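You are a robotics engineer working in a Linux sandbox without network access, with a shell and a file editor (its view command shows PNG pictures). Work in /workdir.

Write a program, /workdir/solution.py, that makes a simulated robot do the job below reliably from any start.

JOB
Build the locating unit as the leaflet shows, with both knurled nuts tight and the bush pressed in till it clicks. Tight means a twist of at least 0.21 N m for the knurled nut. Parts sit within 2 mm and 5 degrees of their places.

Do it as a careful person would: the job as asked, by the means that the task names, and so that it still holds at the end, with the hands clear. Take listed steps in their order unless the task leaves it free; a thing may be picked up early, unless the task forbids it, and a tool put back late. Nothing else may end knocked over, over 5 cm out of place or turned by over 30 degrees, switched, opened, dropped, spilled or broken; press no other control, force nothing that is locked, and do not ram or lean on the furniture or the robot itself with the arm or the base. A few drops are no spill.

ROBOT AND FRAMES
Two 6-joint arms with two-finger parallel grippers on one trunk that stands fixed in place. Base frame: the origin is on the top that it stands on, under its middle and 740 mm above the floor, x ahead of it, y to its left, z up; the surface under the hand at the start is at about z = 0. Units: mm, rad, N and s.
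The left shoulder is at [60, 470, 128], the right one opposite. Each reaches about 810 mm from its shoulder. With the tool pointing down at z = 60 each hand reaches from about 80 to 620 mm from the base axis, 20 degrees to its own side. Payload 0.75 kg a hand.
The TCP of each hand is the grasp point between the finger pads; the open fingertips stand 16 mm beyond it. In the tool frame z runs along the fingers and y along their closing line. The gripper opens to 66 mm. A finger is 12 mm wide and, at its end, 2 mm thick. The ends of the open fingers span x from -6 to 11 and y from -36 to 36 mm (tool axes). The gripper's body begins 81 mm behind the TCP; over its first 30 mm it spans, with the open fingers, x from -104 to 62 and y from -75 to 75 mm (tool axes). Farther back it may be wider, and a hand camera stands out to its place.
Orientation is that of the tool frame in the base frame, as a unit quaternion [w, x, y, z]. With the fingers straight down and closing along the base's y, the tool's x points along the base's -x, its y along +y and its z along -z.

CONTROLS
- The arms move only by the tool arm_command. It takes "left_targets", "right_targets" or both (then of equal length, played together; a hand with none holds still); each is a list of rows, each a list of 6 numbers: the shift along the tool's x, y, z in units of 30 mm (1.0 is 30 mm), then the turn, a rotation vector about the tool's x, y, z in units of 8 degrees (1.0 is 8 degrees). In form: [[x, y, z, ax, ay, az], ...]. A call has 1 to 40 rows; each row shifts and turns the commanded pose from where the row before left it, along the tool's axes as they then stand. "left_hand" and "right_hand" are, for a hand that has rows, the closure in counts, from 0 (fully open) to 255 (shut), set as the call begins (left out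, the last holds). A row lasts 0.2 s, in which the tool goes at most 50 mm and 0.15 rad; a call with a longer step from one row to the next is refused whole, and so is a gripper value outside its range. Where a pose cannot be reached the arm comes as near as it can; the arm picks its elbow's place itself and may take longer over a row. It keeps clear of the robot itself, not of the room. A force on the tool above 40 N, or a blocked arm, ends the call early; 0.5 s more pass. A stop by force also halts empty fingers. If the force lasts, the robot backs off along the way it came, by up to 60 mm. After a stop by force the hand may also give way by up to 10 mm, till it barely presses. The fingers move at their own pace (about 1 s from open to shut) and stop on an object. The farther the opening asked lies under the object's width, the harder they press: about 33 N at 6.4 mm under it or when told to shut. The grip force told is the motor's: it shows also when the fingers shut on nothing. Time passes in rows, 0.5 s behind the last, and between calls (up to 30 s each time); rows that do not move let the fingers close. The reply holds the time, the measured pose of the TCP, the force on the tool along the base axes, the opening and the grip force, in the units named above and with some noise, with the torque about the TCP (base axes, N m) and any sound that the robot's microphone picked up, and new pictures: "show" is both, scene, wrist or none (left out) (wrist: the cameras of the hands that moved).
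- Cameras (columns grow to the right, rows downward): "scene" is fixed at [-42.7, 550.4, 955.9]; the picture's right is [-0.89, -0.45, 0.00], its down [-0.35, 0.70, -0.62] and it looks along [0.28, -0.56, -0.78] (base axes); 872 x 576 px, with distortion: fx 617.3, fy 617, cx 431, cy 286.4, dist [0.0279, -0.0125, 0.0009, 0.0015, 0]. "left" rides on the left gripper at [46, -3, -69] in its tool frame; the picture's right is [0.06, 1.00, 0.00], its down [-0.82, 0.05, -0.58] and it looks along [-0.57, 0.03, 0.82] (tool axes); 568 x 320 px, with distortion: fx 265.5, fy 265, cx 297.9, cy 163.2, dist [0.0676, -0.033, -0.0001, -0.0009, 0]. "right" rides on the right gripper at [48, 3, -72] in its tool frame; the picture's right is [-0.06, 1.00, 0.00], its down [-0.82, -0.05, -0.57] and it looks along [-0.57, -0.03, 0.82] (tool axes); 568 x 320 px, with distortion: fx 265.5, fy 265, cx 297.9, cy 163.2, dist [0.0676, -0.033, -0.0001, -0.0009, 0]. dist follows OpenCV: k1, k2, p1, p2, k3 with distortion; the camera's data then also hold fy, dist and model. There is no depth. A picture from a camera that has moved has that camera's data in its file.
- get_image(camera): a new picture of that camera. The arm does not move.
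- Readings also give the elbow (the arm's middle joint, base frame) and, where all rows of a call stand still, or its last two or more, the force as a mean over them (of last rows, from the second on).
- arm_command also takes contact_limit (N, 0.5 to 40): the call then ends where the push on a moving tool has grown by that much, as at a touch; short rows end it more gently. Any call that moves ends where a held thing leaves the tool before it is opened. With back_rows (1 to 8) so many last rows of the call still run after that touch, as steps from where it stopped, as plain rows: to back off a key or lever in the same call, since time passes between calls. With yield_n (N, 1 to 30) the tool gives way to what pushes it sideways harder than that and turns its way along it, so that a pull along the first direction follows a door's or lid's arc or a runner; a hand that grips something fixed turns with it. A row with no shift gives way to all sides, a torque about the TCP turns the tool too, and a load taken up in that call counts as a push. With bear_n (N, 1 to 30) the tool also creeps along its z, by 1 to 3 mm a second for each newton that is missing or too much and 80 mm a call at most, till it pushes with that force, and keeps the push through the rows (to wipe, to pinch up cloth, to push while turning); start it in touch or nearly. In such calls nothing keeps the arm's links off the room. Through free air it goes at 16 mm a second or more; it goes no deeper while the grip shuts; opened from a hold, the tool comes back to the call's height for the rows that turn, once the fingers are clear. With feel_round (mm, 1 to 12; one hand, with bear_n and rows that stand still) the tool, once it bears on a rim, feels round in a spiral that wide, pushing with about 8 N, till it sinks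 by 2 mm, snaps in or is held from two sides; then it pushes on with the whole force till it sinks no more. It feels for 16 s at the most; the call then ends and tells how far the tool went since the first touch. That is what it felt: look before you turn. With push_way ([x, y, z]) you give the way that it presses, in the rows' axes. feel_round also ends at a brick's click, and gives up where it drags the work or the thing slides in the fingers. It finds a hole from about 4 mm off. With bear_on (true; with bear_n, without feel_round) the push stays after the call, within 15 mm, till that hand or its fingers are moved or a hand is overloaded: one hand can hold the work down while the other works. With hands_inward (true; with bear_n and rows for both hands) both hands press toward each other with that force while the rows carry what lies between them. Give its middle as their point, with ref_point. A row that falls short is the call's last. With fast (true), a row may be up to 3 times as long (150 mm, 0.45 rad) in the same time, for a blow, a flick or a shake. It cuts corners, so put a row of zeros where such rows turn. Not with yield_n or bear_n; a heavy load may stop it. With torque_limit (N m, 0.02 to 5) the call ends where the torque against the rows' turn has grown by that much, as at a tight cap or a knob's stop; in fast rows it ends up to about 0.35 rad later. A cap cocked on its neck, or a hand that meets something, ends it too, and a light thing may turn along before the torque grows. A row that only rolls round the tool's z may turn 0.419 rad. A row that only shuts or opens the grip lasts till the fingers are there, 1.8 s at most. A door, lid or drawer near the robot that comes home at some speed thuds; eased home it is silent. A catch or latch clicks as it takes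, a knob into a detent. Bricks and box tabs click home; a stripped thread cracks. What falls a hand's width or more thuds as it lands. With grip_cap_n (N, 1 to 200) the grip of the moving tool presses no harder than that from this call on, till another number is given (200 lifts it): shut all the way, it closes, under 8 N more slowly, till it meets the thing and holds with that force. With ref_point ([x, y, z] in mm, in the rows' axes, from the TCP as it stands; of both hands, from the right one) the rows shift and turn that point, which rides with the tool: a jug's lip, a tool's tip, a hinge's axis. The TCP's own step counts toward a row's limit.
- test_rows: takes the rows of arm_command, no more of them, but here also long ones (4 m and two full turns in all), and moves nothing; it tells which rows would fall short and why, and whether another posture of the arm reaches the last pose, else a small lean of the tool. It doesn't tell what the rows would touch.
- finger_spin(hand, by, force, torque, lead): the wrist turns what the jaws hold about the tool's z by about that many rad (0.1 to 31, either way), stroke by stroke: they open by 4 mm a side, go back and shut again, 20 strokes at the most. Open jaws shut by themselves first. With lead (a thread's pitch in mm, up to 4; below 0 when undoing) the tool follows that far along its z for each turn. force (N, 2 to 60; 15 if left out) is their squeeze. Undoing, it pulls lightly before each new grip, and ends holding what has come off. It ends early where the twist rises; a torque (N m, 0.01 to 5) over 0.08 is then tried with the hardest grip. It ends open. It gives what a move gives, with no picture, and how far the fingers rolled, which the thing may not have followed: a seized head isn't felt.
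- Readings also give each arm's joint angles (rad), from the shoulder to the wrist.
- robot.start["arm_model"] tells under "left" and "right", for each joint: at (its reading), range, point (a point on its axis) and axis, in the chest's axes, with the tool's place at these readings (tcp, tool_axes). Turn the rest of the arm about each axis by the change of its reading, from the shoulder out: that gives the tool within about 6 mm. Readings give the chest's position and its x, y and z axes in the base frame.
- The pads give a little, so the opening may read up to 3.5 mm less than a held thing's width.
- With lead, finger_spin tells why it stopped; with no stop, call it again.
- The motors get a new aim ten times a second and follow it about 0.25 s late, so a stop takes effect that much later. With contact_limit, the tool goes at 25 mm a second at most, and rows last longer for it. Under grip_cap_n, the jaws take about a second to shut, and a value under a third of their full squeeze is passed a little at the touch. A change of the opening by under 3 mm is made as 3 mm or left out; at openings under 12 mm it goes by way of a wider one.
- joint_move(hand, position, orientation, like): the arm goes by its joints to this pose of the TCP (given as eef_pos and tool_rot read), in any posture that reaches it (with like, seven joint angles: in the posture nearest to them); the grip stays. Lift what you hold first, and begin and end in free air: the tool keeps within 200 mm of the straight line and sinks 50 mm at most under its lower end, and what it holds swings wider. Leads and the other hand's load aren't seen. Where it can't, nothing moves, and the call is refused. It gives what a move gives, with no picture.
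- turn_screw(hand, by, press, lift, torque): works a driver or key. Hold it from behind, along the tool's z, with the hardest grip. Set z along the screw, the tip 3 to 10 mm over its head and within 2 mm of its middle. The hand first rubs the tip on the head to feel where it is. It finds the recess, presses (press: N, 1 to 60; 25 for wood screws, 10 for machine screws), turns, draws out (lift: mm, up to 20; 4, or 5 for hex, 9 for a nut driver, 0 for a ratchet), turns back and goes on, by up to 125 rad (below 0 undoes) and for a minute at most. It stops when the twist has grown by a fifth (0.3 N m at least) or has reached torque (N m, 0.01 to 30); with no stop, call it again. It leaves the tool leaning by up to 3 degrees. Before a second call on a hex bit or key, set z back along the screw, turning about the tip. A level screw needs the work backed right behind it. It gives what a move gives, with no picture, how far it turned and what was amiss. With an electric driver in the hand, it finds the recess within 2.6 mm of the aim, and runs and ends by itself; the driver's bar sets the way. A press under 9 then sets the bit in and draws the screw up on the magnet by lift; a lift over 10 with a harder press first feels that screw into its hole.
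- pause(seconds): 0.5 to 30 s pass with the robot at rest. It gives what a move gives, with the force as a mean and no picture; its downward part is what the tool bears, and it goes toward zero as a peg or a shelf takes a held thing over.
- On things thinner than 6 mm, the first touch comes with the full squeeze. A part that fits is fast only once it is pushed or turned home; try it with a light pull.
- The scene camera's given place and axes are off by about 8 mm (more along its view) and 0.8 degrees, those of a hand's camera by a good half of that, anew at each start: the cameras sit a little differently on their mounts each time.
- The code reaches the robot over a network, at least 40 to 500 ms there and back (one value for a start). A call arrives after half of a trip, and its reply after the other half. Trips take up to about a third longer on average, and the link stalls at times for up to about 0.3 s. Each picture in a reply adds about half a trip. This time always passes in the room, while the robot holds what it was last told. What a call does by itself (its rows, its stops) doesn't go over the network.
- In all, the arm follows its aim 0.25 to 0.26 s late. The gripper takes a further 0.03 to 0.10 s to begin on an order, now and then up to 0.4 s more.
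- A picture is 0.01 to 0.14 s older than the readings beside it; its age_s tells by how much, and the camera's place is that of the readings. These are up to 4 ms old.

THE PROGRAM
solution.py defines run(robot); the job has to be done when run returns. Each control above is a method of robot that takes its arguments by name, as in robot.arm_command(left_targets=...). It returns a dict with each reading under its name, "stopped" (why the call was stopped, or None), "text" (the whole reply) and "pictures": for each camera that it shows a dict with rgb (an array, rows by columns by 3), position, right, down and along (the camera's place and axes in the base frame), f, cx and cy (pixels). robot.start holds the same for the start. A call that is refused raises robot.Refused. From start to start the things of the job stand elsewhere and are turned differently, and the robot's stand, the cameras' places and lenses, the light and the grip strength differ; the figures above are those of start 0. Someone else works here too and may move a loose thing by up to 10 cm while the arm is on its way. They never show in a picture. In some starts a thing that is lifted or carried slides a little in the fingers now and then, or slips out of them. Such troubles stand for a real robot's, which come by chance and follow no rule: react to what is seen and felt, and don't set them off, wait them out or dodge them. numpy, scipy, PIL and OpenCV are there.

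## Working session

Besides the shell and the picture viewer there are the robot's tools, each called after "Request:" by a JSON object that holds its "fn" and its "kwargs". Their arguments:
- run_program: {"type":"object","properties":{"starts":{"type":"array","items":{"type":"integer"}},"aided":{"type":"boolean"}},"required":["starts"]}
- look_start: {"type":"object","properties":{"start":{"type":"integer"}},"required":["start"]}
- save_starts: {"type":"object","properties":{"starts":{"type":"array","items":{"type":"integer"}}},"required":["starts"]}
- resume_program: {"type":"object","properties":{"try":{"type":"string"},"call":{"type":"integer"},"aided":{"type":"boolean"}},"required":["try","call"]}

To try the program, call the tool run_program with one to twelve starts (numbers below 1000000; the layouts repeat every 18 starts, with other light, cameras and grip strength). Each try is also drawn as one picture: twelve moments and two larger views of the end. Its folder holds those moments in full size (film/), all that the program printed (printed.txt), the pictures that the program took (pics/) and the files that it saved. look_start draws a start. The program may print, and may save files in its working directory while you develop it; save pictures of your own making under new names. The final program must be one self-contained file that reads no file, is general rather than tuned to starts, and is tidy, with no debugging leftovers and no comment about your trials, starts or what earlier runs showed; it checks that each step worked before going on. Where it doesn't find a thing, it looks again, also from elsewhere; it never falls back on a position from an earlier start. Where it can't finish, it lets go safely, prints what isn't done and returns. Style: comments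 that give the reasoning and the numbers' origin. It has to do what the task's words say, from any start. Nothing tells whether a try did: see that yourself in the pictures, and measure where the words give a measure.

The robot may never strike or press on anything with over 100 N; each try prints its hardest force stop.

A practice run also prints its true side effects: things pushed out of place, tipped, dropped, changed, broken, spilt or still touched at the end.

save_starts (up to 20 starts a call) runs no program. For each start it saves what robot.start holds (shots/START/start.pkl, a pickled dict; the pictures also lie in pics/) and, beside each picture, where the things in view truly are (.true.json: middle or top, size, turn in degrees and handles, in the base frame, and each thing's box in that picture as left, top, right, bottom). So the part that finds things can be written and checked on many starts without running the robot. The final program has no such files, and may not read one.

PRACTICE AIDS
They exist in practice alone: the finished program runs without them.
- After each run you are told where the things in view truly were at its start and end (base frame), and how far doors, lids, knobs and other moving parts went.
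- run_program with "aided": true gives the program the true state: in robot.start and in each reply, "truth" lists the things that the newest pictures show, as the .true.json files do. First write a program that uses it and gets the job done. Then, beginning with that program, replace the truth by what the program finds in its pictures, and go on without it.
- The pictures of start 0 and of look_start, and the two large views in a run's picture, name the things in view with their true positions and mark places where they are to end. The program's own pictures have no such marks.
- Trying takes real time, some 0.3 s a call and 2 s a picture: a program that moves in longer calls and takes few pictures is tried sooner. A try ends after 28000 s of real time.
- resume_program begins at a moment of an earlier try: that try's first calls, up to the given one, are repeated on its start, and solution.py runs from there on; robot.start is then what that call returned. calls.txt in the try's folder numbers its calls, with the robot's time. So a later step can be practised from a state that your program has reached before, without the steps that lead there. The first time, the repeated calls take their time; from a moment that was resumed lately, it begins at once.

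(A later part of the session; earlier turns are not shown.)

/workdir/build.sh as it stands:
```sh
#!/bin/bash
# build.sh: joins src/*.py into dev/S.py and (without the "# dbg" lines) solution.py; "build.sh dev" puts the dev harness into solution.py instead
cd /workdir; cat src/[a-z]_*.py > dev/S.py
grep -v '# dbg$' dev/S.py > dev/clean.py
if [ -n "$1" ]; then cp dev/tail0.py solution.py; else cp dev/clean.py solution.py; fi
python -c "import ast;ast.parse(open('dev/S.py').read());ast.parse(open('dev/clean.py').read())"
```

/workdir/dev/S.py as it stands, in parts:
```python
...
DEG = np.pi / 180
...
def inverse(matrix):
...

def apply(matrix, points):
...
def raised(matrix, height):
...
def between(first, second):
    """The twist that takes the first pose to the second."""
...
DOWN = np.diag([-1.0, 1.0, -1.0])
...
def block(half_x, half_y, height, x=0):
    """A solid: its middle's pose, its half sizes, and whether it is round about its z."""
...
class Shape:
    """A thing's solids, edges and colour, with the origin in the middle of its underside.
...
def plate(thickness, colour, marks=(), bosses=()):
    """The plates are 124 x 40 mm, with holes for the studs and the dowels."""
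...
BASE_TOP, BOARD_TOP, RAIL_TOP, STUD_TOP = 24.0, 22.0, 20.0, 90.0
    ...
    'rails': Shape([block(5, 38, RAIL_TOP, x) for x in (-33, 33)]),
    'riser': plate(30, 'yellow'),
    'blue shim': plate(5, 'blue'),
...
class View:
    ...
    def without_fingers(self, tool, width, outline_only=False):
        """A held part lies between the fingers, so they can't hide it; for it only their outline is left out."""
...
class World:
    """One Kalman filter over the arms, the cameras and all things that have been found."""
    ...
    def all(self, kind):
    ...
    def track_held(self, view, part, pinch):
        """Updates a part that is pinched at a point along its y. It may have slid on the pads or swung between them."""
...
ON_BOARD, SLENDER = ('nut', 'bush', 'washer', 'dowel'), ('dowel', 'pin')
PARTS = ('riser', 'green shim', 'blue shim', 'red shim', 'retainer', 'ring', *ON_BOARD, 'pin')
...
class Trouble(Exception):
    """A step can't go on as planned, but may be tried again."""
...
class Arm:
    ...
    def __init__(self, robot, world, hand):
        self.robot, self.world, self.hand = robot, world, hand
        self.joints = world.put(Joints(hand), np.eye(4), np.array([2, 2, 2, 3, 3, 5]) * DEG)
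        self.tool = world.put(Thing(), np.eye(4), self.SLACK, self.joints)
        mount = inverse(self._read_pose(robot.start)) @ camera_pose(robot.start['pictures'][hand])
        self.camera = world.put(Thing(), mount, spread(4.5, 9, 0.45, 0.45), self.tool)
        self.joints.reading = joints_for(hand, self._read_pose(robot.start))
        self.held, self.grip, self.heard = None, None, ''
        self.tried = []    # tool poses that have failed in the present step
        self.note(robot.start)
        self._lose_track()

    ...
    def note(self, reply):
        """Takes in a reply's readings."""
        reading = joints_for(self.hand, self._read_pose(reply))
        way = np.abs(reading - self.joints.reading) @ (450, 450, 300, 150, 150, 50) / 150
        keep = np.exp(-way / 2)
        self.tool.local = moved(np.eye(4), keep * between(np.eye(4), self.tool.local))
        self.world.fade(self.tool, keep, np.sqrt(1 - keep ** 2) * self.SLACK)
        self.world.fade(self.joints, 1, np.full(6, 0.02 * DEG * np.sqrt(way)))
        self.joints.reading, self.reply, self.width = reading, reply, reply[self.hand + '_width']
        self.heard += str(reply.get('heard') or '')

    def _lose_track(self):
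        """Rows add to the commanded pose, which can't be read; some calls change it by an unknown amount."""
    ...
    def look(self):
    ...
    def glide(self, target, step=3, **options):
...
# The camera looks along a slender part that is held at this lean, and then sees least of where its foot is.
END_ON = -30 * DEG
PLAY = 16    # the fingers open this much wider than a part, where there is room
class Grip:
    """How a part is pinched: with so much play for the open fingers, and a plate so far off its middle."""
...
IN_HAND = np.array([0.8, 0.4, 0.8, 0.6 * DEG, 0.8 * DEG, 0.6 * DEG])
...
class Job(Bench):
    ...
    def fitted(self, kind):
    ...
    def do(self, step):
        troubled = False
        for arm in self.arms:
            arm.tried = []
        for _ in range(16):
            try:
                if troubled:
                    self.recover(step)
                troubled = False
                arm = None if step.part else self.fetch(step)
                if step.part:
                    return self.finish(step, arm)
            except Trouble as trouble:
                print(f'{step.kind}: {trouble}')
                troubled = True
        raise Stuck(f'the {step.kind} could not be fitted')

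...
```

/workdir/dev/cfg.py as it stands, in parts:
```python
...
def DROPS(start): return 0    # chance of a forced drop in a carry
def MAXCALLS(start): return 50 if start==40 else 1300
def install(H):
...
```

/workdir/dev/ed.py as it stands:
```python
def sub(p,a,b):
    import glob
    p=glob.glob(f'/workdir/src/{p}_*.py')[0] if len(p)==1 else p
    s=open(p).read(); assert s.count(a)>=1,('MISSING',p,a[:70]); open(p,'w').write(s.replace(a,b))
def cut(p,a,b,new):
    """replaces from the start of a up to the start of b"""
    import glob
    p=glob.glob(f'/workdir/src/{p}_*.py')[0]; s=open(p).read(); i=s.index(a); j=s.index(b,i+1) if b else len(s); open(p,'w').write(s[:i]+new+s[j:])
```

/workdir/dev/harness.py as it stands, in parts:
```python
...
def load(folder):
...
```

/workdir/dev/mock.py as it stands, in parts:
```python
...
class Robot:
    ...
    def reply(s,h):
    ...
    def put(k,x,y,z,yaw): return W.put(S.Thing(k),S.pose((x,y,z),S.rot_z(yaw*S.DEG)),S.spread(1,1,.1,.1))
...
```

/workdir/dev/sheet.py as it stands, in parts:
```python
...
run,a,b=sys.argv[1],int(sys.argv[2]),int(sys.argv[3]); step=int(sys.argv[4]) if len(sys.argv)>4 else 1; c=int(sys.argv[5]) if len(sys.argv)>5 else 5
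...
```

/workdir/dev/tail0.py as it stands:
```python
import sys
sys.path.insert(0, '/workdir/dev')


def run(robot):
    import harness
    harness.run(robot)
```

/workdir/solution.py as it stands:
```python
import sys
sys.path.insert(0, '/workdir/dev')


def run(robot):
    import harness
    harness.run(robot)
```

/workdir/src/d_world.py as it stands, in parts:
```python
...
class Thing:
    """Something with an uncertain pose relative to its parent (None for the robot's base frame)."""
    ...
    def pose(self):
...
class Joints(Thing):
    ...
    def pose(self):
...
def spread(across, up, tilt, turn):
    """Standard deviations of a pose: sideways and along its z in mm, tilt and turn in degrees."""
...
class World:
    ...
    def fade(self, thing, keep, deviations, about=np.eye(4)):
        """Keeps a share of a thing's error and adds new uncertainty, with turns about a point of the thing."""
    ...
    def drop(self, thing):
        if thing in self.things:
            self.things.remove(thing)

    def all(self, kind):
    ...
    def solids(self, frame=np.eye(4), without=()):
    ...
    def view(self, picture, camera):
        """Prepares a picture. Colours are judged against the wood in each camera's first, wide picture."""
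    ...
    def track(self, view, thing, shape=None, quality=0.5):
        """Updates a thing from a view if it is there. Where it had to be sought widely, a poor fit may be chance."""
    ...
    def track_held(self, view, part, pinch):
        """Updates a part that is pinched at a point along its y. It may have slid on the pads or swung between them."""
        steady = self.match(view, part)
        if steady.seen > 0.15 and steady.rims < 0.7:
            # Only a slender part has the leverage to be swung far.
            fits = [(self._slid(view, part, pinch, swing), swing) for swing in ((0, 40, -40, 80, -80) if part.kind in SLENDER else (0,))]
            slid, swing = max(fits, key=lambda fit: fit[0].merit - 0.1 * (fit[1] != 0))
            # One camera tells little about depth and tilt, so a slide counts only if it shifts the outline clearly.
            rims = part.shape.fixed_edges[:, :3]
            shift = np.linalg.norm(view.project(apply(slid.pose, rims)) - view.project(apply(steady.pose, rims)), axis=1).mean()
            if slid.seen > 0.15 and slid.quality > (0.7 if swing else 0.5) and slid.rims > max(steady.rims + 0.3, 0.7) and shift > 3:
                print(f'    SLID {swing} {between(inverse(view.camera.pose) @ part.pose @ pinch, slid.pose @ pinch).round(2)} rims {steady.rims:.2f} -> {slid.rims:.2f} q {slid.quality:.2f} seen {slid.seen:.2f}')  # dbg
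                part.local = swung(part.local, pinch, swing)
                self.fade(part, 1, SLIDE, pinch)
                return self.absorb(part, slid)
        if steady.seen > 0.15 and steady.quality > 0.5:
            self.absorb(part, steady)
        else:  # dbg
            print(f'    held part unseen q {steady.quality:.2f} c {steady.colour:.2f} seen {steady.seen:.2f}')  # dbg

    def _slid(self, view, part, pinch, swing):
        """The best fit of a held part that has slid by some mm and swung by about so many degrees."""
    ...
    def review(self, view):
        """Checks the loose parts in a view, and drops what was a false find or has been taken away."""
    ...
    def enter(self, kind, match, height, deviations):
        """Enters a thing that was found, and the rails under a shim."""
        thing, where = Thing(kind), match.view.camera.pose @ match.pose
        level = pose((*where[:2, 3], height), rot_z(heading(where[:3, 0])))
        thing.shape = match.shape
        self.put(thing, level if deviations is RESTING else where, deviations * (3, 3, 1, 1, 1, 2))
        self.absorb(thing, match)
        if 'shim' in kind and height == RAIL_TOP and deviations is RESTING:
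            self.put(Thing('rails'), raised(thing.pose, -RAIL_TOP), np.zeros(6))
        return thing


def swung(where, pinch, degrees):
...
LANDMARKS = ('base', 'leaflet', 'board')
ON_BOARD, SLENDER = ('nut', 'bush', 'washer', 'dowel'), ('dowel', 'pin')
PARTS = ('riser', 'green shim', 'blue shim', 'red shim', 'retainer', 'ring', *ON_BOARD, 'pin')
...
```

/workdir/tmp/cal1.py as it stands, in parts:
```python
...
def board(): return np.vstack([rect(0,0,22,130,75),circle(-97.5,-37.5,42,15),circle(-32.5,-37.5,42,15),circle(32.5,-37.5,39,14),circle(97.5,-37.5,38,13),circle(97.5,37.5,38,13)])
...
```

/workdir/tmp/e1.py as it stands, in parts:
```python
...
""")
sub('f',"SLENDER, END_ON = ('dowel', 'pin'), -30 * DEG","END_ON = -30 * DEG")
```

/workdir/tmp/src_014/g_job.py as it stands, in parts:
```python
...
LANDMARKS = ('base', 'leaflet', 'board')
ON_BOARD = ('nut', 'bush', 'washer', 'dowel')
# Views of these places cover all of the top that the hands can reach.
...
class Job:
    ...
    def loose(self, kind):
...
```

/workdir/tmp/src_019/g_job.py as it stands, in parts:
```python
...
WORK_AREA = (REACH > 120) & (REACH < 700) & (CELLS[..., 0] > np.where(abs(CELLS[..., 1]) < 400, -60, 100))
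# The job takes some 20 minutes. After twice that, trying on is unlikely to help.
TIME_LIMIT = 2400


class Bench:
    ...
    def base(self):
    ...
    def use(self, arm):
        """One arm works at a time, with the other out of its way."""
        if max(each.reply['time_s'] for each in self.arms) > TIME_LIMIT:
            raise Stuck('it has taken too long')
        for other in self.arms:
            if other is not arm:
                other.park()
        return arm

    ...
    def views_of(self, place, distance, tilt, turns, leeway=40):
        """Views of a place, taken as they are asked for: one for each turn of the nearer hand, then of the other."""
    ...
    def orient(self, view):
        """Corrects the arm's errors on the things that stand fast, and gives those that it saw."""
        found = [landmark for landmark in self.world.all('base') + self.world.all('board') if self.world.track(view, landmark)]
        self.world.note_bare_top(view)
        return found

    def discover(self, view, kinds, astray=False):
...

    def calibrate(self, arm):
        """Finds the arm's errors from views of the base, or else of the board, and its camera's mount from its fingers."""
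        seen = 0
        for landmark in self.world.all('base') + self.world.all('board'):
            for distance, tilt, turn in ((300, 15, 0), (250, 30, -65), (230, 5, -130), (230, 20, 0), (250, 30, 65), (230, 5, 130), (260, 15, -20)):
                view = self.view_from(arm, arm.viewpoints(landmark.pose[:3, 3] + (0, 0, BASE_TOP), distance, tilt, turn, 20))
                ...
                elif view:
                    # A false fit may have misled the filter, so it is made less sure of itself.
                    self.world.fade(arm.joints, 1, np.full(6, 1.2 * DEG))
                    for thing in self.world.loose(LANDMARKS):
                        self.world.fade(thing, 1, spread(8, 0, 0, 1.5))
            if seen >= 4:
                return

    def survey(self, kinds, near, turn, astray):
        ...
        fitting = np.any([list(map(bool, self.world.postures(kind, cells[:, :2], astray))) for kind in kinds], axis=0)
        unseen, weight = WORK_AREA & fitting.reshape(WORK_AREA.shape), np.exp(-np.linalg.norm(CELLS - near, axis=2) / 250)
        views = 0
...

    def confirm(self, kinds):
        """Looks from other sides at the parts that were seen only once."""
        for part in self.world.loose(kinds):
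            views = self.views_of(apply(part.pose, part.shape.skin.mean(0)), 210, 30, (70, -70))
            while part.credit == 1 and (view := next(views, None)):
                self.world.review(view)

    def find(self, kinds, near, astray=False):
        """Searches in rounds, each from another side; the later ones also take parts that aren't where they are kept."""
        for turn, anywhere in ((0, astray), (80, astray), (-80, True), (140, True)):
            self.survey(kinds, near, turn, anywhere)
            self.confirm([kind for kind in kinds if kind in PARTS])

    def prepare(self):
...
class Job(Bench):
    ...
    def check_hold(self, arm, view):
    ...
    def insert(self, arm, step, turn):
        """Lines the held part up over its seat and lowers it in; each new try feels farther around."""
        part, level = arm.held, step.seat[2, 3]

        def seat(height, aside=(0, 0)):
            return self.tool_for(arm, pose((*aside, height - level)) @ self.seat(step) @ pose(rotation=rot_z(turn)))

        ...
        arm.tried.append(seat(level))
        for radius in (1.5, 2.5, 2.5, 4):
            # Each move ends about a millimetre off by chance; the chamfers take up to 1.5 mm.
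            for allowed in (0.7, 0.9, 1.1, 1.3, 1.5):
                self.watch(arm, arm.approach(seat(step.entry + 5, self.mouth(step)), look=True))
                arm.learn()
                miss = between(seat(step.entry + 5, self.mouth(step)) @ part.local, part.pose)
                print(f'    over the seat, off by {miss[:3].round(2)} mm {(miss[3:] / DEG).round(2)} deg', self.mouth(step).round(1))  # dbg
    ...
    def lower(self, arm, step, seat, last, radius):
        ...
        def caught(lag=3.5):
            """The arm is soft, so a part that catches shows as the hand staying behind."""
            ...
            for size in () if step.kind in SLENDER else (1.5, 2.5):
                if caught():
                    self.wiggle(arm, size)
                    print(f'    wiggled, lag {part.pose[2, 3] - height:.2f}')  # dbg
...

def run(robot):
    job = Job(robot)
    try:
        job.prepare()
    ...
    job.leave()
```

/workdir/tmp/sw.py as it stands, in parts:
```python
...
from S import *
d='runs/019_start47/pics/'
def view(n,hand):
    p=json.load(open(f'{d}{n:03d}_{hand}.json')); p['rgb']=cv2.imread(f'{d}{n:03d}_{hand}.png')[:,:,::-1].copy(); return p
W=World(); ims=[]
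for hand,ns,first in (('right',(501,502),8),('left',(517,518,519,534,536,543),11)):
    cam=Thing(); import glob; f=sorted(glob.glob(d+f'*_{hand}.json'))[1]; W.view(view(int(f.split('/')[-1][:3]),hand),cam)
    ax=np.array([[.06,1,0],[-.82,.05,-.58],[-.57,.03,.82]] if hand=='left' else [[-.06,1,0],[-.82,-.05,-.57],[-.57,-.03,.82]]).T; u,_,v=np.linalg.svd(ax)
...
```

View /workdir/tmp/a.png

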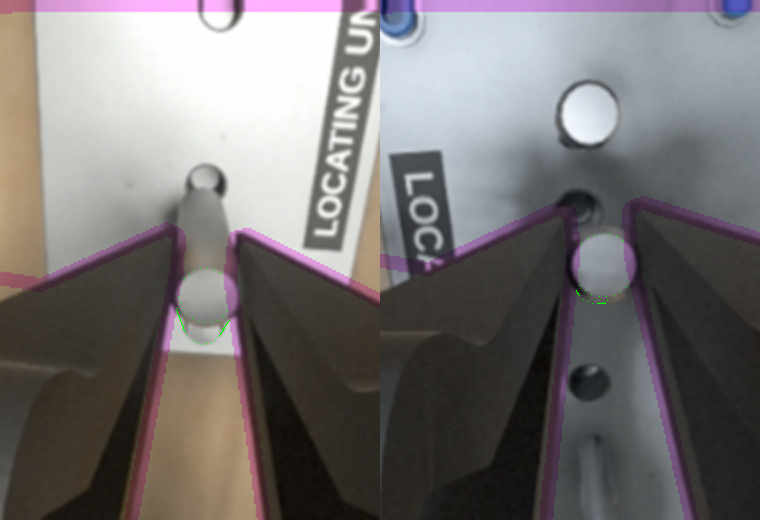

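```bash
cd /workdir && export OMP_NUM_THREADS=1 OPENBLAS_NUM_THREADS=1; export PYTHONPATH=$PYTHONPATH:/workdir/dev; cat > tmp/e2.py <<'E'
from ed import *
sub('d',"""            # Only a slender part has the leverage to be swung far.
            fits = [(self._slid(view, part, pinch, swing), swing) for swing in ((0, 40, -40, 80, -80) if part.kind in SLENDER else (0,))]
""","""            # The pin has the leverage to be swung far, and an outline that can't be mistaken.
            fits = [(self._slid(view, part, pinch, swing), swing) for swing in ((0, 40, -40, 80, -80) if part.kind == 'pin' else (0,))]
""")
sub('d',"ON_BOARD, SLENDER = ('nut', 'bush', 'washer', 'dowel'), ('dowel', 'pin')","ON_BOARD = ('nut', 'bush', 'washer', 'dowel')")
sub('f',"END_ON = -30 * DEG","SLENDER, END_ON = ('dowel', 'pin'), -30 * DEG")
# wall, children dropped
sub('d',"""        if thing in self.things:
            self.things.remove(thing)
""","""        self.things = [each for each in self.things if thing not in (each, each.parent)]
""")
sub('d','''"""Enters a thing that was found, and the rails under a shim."""''','''"""Enters a thing that was found, with the rails under a shim and the wall behind the base."""''')
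sub('d',"""            self.put(Thing('rails'), raised(thing.pose, -RAIL_TOP), np.zeros(6))
""","""            self.put(Thing('rails'), raised(thing.pose, -RAIL_TOP), np.zeros(6))
        if kind == 'base':
            self.put(Thing('wall'), np.eye(4), np.zeros(6), thing)
""")
sub('b',"""    'riser': plate(30""","""    'wall': Shape([block(100, 1000, 1000, 550)]),    # in the frame of the base, which is screwed to the top
    'riser': plate(30""")
# landmarks confirmed
sub('g',"""        found = [landmark for landmark in self.world.all('base') + self.world.all('board') if self.world.track(view, landmark)]
""","""        found = [landmark for landmark in self.world.all('base') + self.world.all('board') if self.world.track(view, landmark)]
        for landmark in found:
            landmark.credit += np.linalg.norm(landmark.pose[:3, 3] - view.camera.pose[:3, 3]) < 420
""")
cut('g','    def confirm(self','    def find(self','''    def confirm(self, kinds):
        """Looks from other sides at what was seen only once. From afar, a piece of the leaflet can pass for the board."""
        for thing in self.world.loose(kinds):
            distance, tilt, turns = (300, 15, (0, -65)) if thing.kind in LANDMARKS else (210, 30, (70, -70))
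            views = self.views_of(apply(thing.pose, thing.shape.skin.mean(0)), distance, tilt, turns)
            while thing.credit == 1 and (view := next(views, None)):
                self.world.review(view)
            if thing.credit == 1 and thing.kind in LANDMARKS:
                self.world.drop(thing)
                for arm in self.arms:
                    self.doubt(arm)

''')
sub('g',"            self.confirm([kind for kind in kinds if kind in PARTS])\n","            self.confirm(kinds)\n")
sub('g',"""                    # A false fit may have misled the filter, so it is made less sure of itself.
                    self.world.fade(arm.joints, 1, np.full(6, 1.2 * DEG))
                    for thing in self.world.loose(LANDMARKS):
                        self.world.fade(thing, 1, spread(8, 0, 0, 1.5))
""","""                    self.doubt(arm)
""")
sub('g',"    def calibrate(self, arm):",'''    def doubt(self, arm):
        """Makes the filter less sure of itself, as a false fit may have misled it."""
        self.world.fade(arm.joints, 1, np.full(6, 1.2 * DEG))
        for thing in self.world.loose(LANDMARKS):
            self.world.fade(thing, 1, spread(8, 0, 0, 1.5))

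    def calibrate(self, arm):''')
# call limit instead of time limit
sub('g',"""# The job takes some 20 minutes. After twice that, trying on is unlikely to help.
TIME_LIMIT = 2400
""","""# The job takes some 400 moves. After three times that, trying on is unlikely to help.
MOST_MOVES = 1200
""")
sub('g',"if max(each.reply['time_s'] for each in self.arms) > TIME_LIMIT:","if sum(each.moves for each in self.arms) > MOST_MOVES:")
sub('e',"self.held, self.grip, self.heard = None, None, ''","self.held, self.grip, self.heard, self.moves = None, None, '', 0")
sub('e',"""        self.heard += str(reply.get('heard') or '')
""","""        self.heard += str(reply.get('heard') or '')
        self.moves += 1
""")
sub('g',"""def run(robot):
""","""def run(robot):
    cv2.setNumThreads(1)    # the pictures are small, and the world goes on for as long as any thread computes
""")
E
python tmp/e2.py; grep -n "def watch" -A8 src/g_job.py; cat dev/mock.py | head -80
```

```text
306:    def watch(self, arm, view):
307-        """Measures the held part and the unit in one view."""
308-        self.check_hold(arm, view)
309-        self.orient_on_unit(view)
310-
311-    def mouth(self, step):
312-        """How far beside its seat a part has to enter. The pin first passes the ring, which lies loose on the bush."""
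313-        return (self.fitted('ring').pose - self.seat(step))[:2, 3] if step.kind == 'pin' else np.zeros(2)
314-
"""dry run of the job logic with a perfect arm and stubbed vision: mock.py [-v] layouts..."""
import sys,time,types,traceback; sys.path.insert(0,'/workdir/dev')
import S; from dbg import *
from scipy.spatial.transform import Rotation as Rot
BASE={0:(339,-50),1:(357,94),2:(293,126),3:(300,-60),4:(255,37),5:(286,110),6:(322,61),7:(320,-20),8:(350,-50),9:(185,111),10:(240,35),11:(289,39),12:(327,29),13:(340,-51),14:(254,63),15:(338,44),16:(296,92),17:(343,66)}
V='-v' in sys.argv
class Robot:
    Refused=type('Refused',(Exception,),{})
    def __init__(s,i):
        s.start=pickle.load(open(f'/workdir/shots/{i}/start.pkl','rb')); s.r={k:v for k,v in s.start.items() if k not in('pictures',)}; s.t=0; s.strokes=0; s.low=1e9; s.tests=0; s.calls=0
        s.C={h:S.pose(s.r[h+'_eef_pos'],S.quaternion_matrix(s.r[h+'_tool_rot'])) for h in S.HANDS}
    def reply(s,h):
        C=s.C[h]; s.calls+=1; s.r[h+'_eef_pos']=list(C[:3,3]); s.r[h+'_tool_rot']=list(np.roll(Rot.from_matrix(C[:3,:3]).as_quat(),1))
        return dict(s.r,stopped=None,text='',pictures={},time_s=s.t)
    def test_rows(s,**k):
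        h='left' if 'left_targets' in k else 'right'; C=s.C[h]; s.tests+=1
        for row in k[h+'_targets']: C=S.moved(C,np.array(row)*S.ROW)
        sol=S.Solids([S.cylinder(95,0,130,*S.SHOULDER[h][:2])]); G=S.gripper_points(66)
        return dict(text='would fall short' if (sol.distance(S.apply(C,G[:,:3]))-G[:,3]).min()<0 else 'ok')
    def joint_move(s,hand,position,orientation,like): s.t+=1; return s.reply(hand)
    def arm_command(s,**k):
        h='left' if 'left_targets' in k else 'right'; arm=s.job.arms[h=='right']; W=s.job.world; heard=None
        if h+'_hand' in k:
            s.r[h+'_width']=66.4*(1-k[h+'_hand']/255)
            if k[h+'_hand']==255:
                near=min((t for t in W.things if t.kind in S.GRIPS),key=lambda t:np.linalg.norm(S.apply(t.pose,(0,0,S.GRIPS[t.kind][1]))-S.apply(s.C[h],(0,0,10))))
                s.r[h+'_width']=S.GRIPS[near.kind][0]-.8
        for row in k[h+'_targets']:
            assert np.linalg.norm(row[:3])*30<50 and (np.linalg.norm(row[3:])*8*S.DEG<.15 or np.abs(row[:5]).max()<1e-4),row
            s.C[h]=S.moved(s.C[h],np.array(row)*np.repeat([30,8*S.DEG],3)); s.t+=.2
            q=S.joints_for(h,s.C[h]); e=S.ease(h,q)
            if e<-.03: s.bad.add((s.kind,h,'ease %.2f'%e,tuple(q.round(1).tolist())))
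        s.t+=.8; tw=0
        if 'torque_limit' in k: s.strokes+=1
        if s.strokes>=6 and len(k[h+'_targets'])==2: s.strokes+=.1
        if s.strokes>7:
            tw=.5
            if k.get(h+'_hand',255)<255: s.strokes=0
        s.r[h+'_wrist_torque']=list(-tw*s.C[h][:3,2]); r=s.reply(h)
        if s.kind=='bush' and abs(s.r[h+'_width']-19.5)<1 and s.C[h][2,3]<80: r['heard']='snap'
        return r
def dry(i):
    R=Robot(i); R.bad=set(); job=R.job=S.Job(R); W=job.world; T=truths(i); R.kind='prepare'; W.bare[(S.GRID[...,0]>0)&(S.GRID[...,0]<600)]=True
    def put(k,x,y,z,yaw): return W.put(S.Thing(k),S.pose((x,y,z),S.rot_z(yaw*S.DEG)),S.spread(1,1,.1,.1))
    put('base',*BASE[i],0,0); t=T.get('leaflet',[dict(centre=(650,-25),yaw=-90)])[0]; put('leaflet',t['centre'][0]-18,t['centre'][1],0,t['yaw']+90)
    for k in S.WANTED:
        if k not in('base','leaflet'):
            for t in T.get(NAMES.get(k,k),[]):
                th=put(k,*t['centre'][:2],t['foot_top_z'][0],t['yaw'])
                if 'shim' in k: W.put(S.Thing('rails'),S.raised(th.pose,-20),np.zeros(6))
    miss=job.missing(S.WANTED)
    for k in miss:
        while job.missing([k]): W.put(S.Thing(k),S.pose((W.all('red shim')[0].pose[:3,3]+W.all('blue shim')[0].pose[:3,3])/2,W.all('red shim')[0].pose[:3,:3]),S.spread(1,1,.1,.1))
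    for t in W.things: t.credit=3
    job.prepare(); out=[]
    for step in job.steps:
        R.kind=step.kind; t0=time.process_time(); lines.clear()
        try: job.do(step)
        except S.Stuck as e: out.append(f'FAILED {e} {lines[-1:]}'); step.done=True; step.part=step.part or W.loose([step.kind])[0]; continue
        out.append(step.kind[:3]+':'+'>'.join(l.split(': ')[1][0].upper()+l.split('lean ')[1].split(',')[0]+'/'+l.split('cost ')[1][:3]+('' if 'shift 0' in l else 's'+l.split('shift ')[1][:3]) if 'lean' in l else '!'+l for l in lines if not l.startswith('   '))+('(%.0fs)'%(time.process_time()-t0))*(time.process_time()-t0>6))
    R.kind='end'
    job.leave()
    print(i,'%.0fs %d calls %d tests'%(R.t,R.calls,R.tests),miss or '',' '.join(out),list(R.bad)[:3])
lines=[]
def pr(*a):
    lines.append(' '.join(map(str,a)))
    if V: print(*a)
S.print=pr
S.Arm._friction=lambda s,q:(np.zeros(6),np.zeros(6))
S.Arm._view=lambda s,r:types.SimpleNamespace(camera=s.camera,**{'with_fingers':lambda:None})
S.Arm.find_fingers=lambda s,v:v
S.Arm.mask=lambda s,v,**k:v
S.World.track=lambda s,*a,**k:True
S.World.track_held=lambda s,*a,**k:True
S.World.review=lambda s,v:None
S.World.note_bare_top=lambda s,v:None
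S.World.match=lambda s,v,t,shape=None:types.SimpleNamespace(shape=shape,convincing=True,merit=1,quality=1,rims=1,seen=1,colour=1,pose=S.inverse(v.camera.pose)@t.pose)
if __name__=='__main__':
    for i in [int(a) for a in sys.argv[1:] if a!='-v'] or range(18):
        try: dry(i)
```

```bash
cd /workdir && export OMP_NUM_THREADS=1 OPENBLAS_NUM_THREADS=1; export PYTHONPATH=$PYTHONPATH:/workdir/dev; cat > tmp/e3.py <<'E'
from ed import *
sub('g',"""# The job takes some 400 moves. After three times that, trying on is unlikely to help.
MOST_MOVES = 1200
""","""# The job takes some 400 moves. After this many, trying on is unlikely to help.
MOST_MOVES = 1000
""")
sub('g',"(300, 15, (0, -65)) if","(330, 15, (0, -65)) if")
sub('g',"""        unseen, weight = WORK_AREA & fitting""","""        fitting &= self.world.solids().distance(cells + (0, 0, 150)) > 0
        unseen, weight = WORK_AREA & fitting""")
sub('g',"""        for radius in (1.5, 2.5, 2.5, 4):
            # Each move ends about a millimetre off by chance; the chamfers take up to 1.5 mm.
            for allowed in (0.7, 0.9, 1.1, 1.3, 1.5):
""","""        for radius in (1.5, 2.5, 2.5, 4):
            # Each move ends about a millimetre off by chance; the chamfers take up to 1.5 mm.
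            for allowed in (0.7, 0.9, 1.1, 1.3, 1.5):
                if part.pose[2, 2] < np.cos(28 * DEG) and abs(between(planned, part.local)[4]) > 25 * DEG:
                    raise Trouble('it has swung round in the fingers')
""")
sub('g',"""        part, level = arm.held, step.seat[2, 3]

        def seat(""","""        part, planned, level = arm.held, arm.held.local, step.seat[2, 3]

        def seat(""")
sub('g',"if part.pose[2, 2] < np.cos(28 * DEG) and abs(between(planned, part.local)[4]) > 25 * DEG:","if abs(between(planned, part.local)[4]) > 25 * DEG:")
sub('g',"""                if caught():
                    aside, clear = place""","""                if caught() and step.kind == 'pin':
                    # Each push on its foot may swing the pin, and the next one would swing it more.
                    self.check_hold(arm, arm.look())
                    if part.pose[2, 2] < np.cos(5 * DEG):
                        return
                if caught():
                    aside, clear = place""")
E
python tmp/e3.py; sed -n '/def insert/,/def wiggle/p' src/g_job.py
```

```text
    def insert(self, arm, step, turn):
        """Lines the held part up over its seat and lowers it in; each new try feels farther around."""
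        part, planned, level = arm.held, arm.held.local, step.seat[2, 3]

        def seat(height, aside=(0, 0)):
            return self.tool_for(arm, pose((*aside, height - level)) @ self.seat(step) @ pose(rotation=rot_z(turn)))

        self.watch(arm, arm.travel(arm.within_reach(seat(step.entry + 35)), look=True))
        arm.learn()
        arm.tried.append(seat(level))
        for radius in (1.5, 2.5, 2.5, 4):
            # Each move ends about a millimetre off by chance; the chamfers take up to 1.5 mm.
            for allowed in (0.7, 0.9, 1.1, 1.3, 1.5):
                if abs(between(planned, part.local)[4]) > 25 * DEG:
                    raise Trouble('it has swung round in the fingers')
                self.watch(arm, arm.approach(seat(step.entry + 5, self.mouth(step)), look=True))
                arm.learn()
                miss = between(seat(step.entry + 5, self.mouth(step)) @ part.local, part.pose)
                print(f'    over the seat, off by {miss[:3].round(2)} mm {(miss[3:] / DEG).round(2)} deg', self.mouth(step).round(1))  # dbg
                if np.linalg.norm(miss[:2]) < allowed and np.linalg.norm(miss[3:]) < 1.5 * DEG:
                    break
            # The part is let go a little early where the fingers would meet the unit.
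            solids, last = self.world.solids(without=[part]), step.last
            while arm.room(seat(last), arm.width + 1, solids) < 0.8 and last < step.entry:
                last += 0.5
            self.lower(arm, step, seat, last, radius)
            if step.kind == 'pin':
                self.world.fade(self.fitted('ring'), 1, spread(2, 0, 0, 0))
            self.watch(arm, arm.look())
            miss = between(self.seat(step) @ pose(rotation=rot_z(turn)), part.pose)
            print(f'    end: part at {miss.round(3)}')  # dbg
            # Nothing guides the ring; any other part that is this low is on its stud or in its hole.
            low = miss[2] + level < (step.entry - 3.5 if step.kind == 'bush' else max(last + 5, step.inside))
            if low and np.linalg.norm(miss[:2]) < (1.5 if step.kind == 'ring' else radius + 2):
                return
            arm.glide(raised(arm.aim, step.entry + 12 - (arm.aim @ part.local)[2, 3]))
        raise Trouble('it does not go in')

    def lower(self, arm, step, seat, last, radius):
        """Lowers the held part in stages to a last height, or as far as it will go."""
        part, mouth = arm.held, self.mouth(step)
        aside = mouth

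        def caught(lag=3.5):
            """The arm is soft, so a part that catches shows as the hand staying behind."""
            return part.pose[2, 3] > max(height + lag, step.inside)

        for height in [*np.arange(step.entry - 5, last + 2, -10), last]:
            arm.glide(seat(height, aside))
            print(f'    lowered to {height:.1f}, lag {part.pose[2, 3] - height:.2f}, off {between(seat(height, aside) @ part.local, part.pose)[:2].round(2)}', arm.reply[arm.hand + '_contact_force'])  # dbg
            # The bush has so little play that it catches every other time, and too near this height to tell.
            if step.kind == 'bush' and height > step.last:
                self.wiggle(arm, 1.3)
                print(f'    wiggled anyway, lag {part.pose[2, 3] - height:.2f}')  # dbg
            # A slender part would only swing in the fingers if it were dragged about.
            for size in () if step.kind in SLENDER else (1.5, 2.5):
                if caught():
                    self.wiggle(arm, size)
                    print(f'    wiggled, lag {part.pose[2, 3] - height:.2f}')  # dbg
            # Failing that, it is lifted and tried at places around.
            for place in [aside + radius * np.array([np.cos(a), np.sin(a)]) for a in np.array([0, 3, 1, 4, 2, 5]) * np.pi / 3]:
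                if caught() and step.kind == 'pin':
                    # Each push on its foot may swing the pin, and the next one would swing it more.
                    self.check_hold(arm, arm.look())
                    if part.pose[2, 2] < np.cos(5 * DEG):
                        return
                if caught():
                    aside, clear = place, part.pose[2, 3] + 4
                    arm.follow(arm.line(arm.aim, raised(arm.aim, clear - height), 4) + arm.line(seat(clear + 1, aside), seat(height, aside), 3))
                    print(f'    pecked at {aside.round(1)}, lag {part.pose[2, 3] - height:.2f}')  # dbg
            if caught(5):
                return
            if mouth.any():
                aside, mouth = aside - mouth, np.zeros(2)
                arm.glide(seat(height - 2, aside))

    @staticmethod
    def wiggle(arm, radius):
```

```bash
cd /workdir && export OMP_NUM_THREADS=1 OPENBLAS_NUM_THREADS=1; export PYTHONPATH=$PYTHONPATH:/workdir/dev; cat > tmp/e4.py <<'E'
from ed import *
sub('g',"""            if step.kind == 'pin':
                self.world.fade(self.fitted('ring'), 1, spread(2, 0, 0, 0))
""","""            self.doubt_ring(step)
""")
sub('g',"    def insert(self, arm, step, turn):",'''    def doubt_ring(self, step):
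        """A pin that has been tried, or has fallen, may have pushed the ring."""
        if step.kind == 'pin':
            self.world.fade(self.fitted('ring'), 1, spread(2, 0, 0, 0))

    def insert(self, arm, step, turn):''')
sub('g',"""                print(f'{step.kind}: {trouble}')
""","""                print(f'{step.kind}: {trouble}')
                self.doubt_ring(step)
""")
sub('g',"arm.glide(raised(arm.aim, step.entry + 12 - (arm.aim @ part.local)[2, 3]))","arm.glide(raised(arm.aim, max(step.entry + 12 - (arm.aim @ part.local)[2, 3], 8)))")
E
python tmp/e4.py; sed -i 's/    for t in W.things: t.credit=3/    for t in W.things: t.credit=1 if t.kind in ("base","board") else 3\n    W.put(S.Thing("wall"),np.eye(4),np.zeros(6),W.all("base")[0])/' dev/mock.py; sed -i 's/return 50 if start==40 else 1300/return 750/' dev/cfg.py; ./build.sh dev; cat > tmp/sw3.py <<'E'
import S,json,cv2,numpy as np,dbg,glob
from S import *
d='runs/019_start47/pics/'
def pic(n,hand):
    p=json.load(open(f'{d}{n:03d}_{hand}.json')); p['rgb']=cv2.imread(f'{d}{n:03d}_{hand}.png')[:,:,::-1].copy(); return p
hand='left'; W=World(); ax=np.array([[.06,1,0],[-.82,.05,-.58],[-.57,.03,.82]]).T; u,_,v=np.linalg.svd(ax); mount=pose((46,-3,-69),u@v)
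tool=W.put(Thing(),pose((300,0,200),DOWN),spread(.01,.01,.01,.01)); cam=W.put(Thing(),mount,spread(2,3,.3,.3),tool); g=Grip('pin')
W.view(pic(int(sorted(glob.glob(d+f'*_{hand}.json'))[1].split('/')[-1][:3]),hand),cam)
pin=W.put(Thing('pin'),inverse(g.tool(0)),np.zeros(6),tool); W.fade(pin,1,IN_HAND,g.pinch); planned=pin.local
for n in (517,518,519,534,536,537,543):
    W.track_held(W.view(pic(n,hand),cam).without_fingers(inverse(cam.local),21.5,True),pin,g.pinch); print(n,(between(planned@g.pinch,pin.local@g.pinch)/np.repeat([1,DEG],3)).round(1))
E
python tmp/sw3.py; (python dev/mock.py 0 1 2 3 4 5 6 7 8 > tmp/o1.txt 2>&1 & python dev/mock.py 9 10 11 12 13 14 15 16 17 > tmp/o2.txt 2>&1; wait); cat tmp/o1.txt tmp/o2.txt | cut -c1-250
```

```text
    held part unseen q 0.45 c 0.58 seen 0.92
517 [0. 0. 0. 0. 0. 0.]
518 [-0.4  0.  -0.7  0.   0.8  0. ]
    SLID 0 [-1.36 -0.23  4.53  0.   -0.1   0.  ] rims 0.38 -> 0.86 q 0.80 seen 0.78
519 [-1.6 -0.2  3.7  0.2 -5.1 -0. ]
    SLID 80 [ 3.32 -0.1   1.24 -0.    1.09  0.  ] rims 0.18 -> 0.80 q 0.85 seen 0.74
534 [ 1.2 -0.3  5.5  0.1 57.2  0.1]
536 [ 1.3 -0.3  5.5  0.1 57.4  0.1]
537 [ 1.3 -0.3  5.5  0.1 57.5  0.1]
543 [ 1.3 -0.3  5.5  0.1 58.1  0.1]
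0 760s 297 calls 0 tests  dow:R0/0.0 dow:R0/0.2 ris:R0/1.0 blu:L-15/1.5 red:L-15/1.5 ret:L-15/2.1 was:R0/1.2 was:R0/0.6 nut:R0/1.0 nut:R0/0.4 bus:R0/0.6 rin:R0/0.8 pin:R0/0.0 []
1 936s 335 calls 81 tests  dow:L25/4.4 dow:R-20/4.1 ris:L-40/4.8 blu:L0/0.2 red:L-25/5.8s49. ret:L0/0.1 was:R-40/4.9 was:R-15/2.7 nut:R0/6.1>L0/0.7 nut:R0/6.0>L0/0.8 bus:R-30/3.8 rin:R-25/3.3 pin:L15/3.3 []
2 929s 332 calls 1 tests  dow:L-10/3.0 dow:R-20/4.1 ris:L0/0.2 blu:L0/0.2 red:L0/0.2 ret:L-5/1.7 was:R-40/5.2 was:R-15/2.9 nut:R-20/7.5>L0/0.4(8s) nut:R-5/6.6>L0/0.3 bus:R-30/4.0 rin:R-30/3.5 pin:L0/0.0 []
3 765s 297 calls 2 tests  dow:R0/0.0 dow:R0/0.2 ris:L-15/1.8 blu:L-15/1.6 red:L-15/1.7 ret:L-15/2.0 was:R0/0.7 was:R0/0.6 nut:R0/0.4 nut:R0/0.4 bus:R0/0.6 rin:R0/0.9 pin:R-55/5.1 []
4 854s 313 calls 3 tests  dow:R5/1.7 dow:R0/0.7 ris:L-10/2.4 blu:L0/0.5 red:L0/0.5 ret:L0/0.4 was:R-15/2.9 was:R0/1.0 nut:R-5/5.9>L0/0.3(7s) nut:R0/1.4 bus:R0/1.6 rin:L-20/3.7 pin:R-5/1.4 []
5 899s 330 calls 0 tests  dow:R25/4.7 dow:R-10/3.1 ris:L0/0.2 blu:L0/0.2 red:L0/0.2 ret:L0/0.2 was:R-35/4.8 was:R-10/2.4 nut:R-10/6.6>L0/0.6(9s) nut:R0/5.7>L0/0.7 bus:R-25/3.6 rin:L0/0.9 pin:R25/4.7 []
6 848s 318 calls 0 tests  dow:R20/3.0 dow:R-5/1.1 ris:L0/0.1 blu:L0/0.2 red:L0/0.2 ret:R-15/2.6 was:R-30/3.9 was:R-5/1.4 nut:R0/6.4>L0/0.7 nut:R0/1.3 bus:R-15/2.5 rin:R-15/2.0 pin:R20/2.9 []
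7 805s 302 calls 0 tests  dow:R0/0.1 dow:R0/0.2 ris:L-5/1.1 blu:L-5/0.8 red:L-5/0.7 ret:L-5/0.9 was:R-5/1.7 was:R0/0.6 nut:R0/2.9 nut:R0/0.4 bus:R0/0.6 rin:L-20/3.5 pin:R0/0.1 []
8 775s 298 calls 6 tests  dow:R0/0.0 dow:R0/0.2 ris:R0/1.2 blu:L-15/1.9 red:L-15/2.0 ret:L-15/2.4 was:R-5/1.4 was:R0/0.6 nut:R0/1.5 nut:R0/0.4 bus:R0/0.6 rin:R0/0.3 pin:R0/0.0 []
9 925s 330 calls 3 tests  dow:L-10/3.0 dow:R-10/3.7 ris:L-25/3.8 blu:L0/0.8 red:L-5/1.2 ret:L0/0.7 was:R-30/4.8 was:R-5/2.3 nut:R0/5.8>L0/0.5 nut:R0/6.4>L0/0.9 bus:R-20/3.8 rin:R-15/3.1 pin:R-50/6.3 []
10 850s 313 calls 7 tests ['green shim'] dow:R5/1.5 dow:R0/0.8 ris:L-5/1.9 blu:L0/0.6 red:L0/0.6 ret:L0/0.5 was:R-10/2.9 was:R0/1.3 nut:R-5/6.4>L0/0.4 nut:R0/1.5 bus:R0/1.8 rin:L-45/7.5 pin:R-5/1.2 []
11 853s 316 calls 16 tests ['green shim'] dow:R-10/1.9 dow:R0/0.5 ris:L0/0.2 blu:L0/0.2 red:L-25/2.5 ret:L-15/2.8 was:R-20/3.1 was:R0/0.8 nut:R0/6.9>L0/1.2(6s) nut:R0/0.5 bus:R-5/1.7 rin:L0/0.1 pin:R-10/1.8 []
12 873s 319 calls 2 tests  dow:R15/2.1 dow:R0/0.3 ris:L-5/1.6 blu:L0/0.2 red:L0/0.2 ret:L-5/1.5 was:R-20/3.0 was:R0/0.6 nut:R0/6.4>L0/0.7 nut:R0/0.4 bus:R-10/1.9 rin:R-10/1.7 pin:R10/2.0 []
13 772s 298 calls 2 tests  dow:R0/0.0 dow:R0/0.2 ris:R0/3.2 blu:L-15/1.6 red:L-15/1.9 ret:L-15/2.1 was:R0/1.2 was:R0/0.6 nut:R0/1.0 nut:R0/0.4 bus:R0/0.6 rin:R0/0.0 pin:R0/0.3 []
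14 872s 316 calls 11 tests  dow:R-10/2.6 dow:R0/0.8 ris:L0/0.4 blu:L0/0.4 red:L-10/1.3 ret:L0/0.4 was:R-20/3.5 was:R0/1.1 nut:R-5/5.7>L0/0.2(8s) nut:R0/0.8 bus:R-10/2.4 rin:R-10/2.6 pin:L-10/2.4 []
15 866s 319 calls 0 tests  dow:R20/2.8 dow:R-5/0.7 ris:L0/0.6 blu:L0/0.2 red:L0/0.2 ret:L0/0.1 was:R-25/3.6 was:R0/1.0 nut:R0/6.1>L0/0.6 nut:R0/0.8 bus:R-15/2.4 rin:R-25/3.7 pin:L-5/1.6 []
16 916s 333 calls 44 tests  dow:R25/3.9 dow:R-10/2.0 ris:L0/0.4 blu:L0/0.2 red:L0/0.2 ret:L0/1.8 was:R-35/4.5 was:R-10/2.0 nut:L-10/6.7>L0/0.1(8s) nut:R0/7.0>L0/1.1 bus:R-20/3.1 rin:R-20/2.5 pin:L0/0.6 []
17 875s 330 calls 7 tests  dow:R25/3.5 dow:R-10/1.8 ris:L0/0.1 blu:L0/0.2 red:L-10/1.0 ret:L0/0.4 was:R-30/4.0 was:R-10/1.9 nut:R0/6.1>L0/0.6 nut:R0/6.1>L0/0.7 bus:R-20/2.9 rin:L0/1.0 pin:L15/3.2 []
```

```bash
cd /workdir; ./build.sh dev; cp dev/S.py runs/021_S.py; cp dev/cfg.py runs/021_cfg.py; cp -r src tmp/src_021
```

```text
(no output)
```

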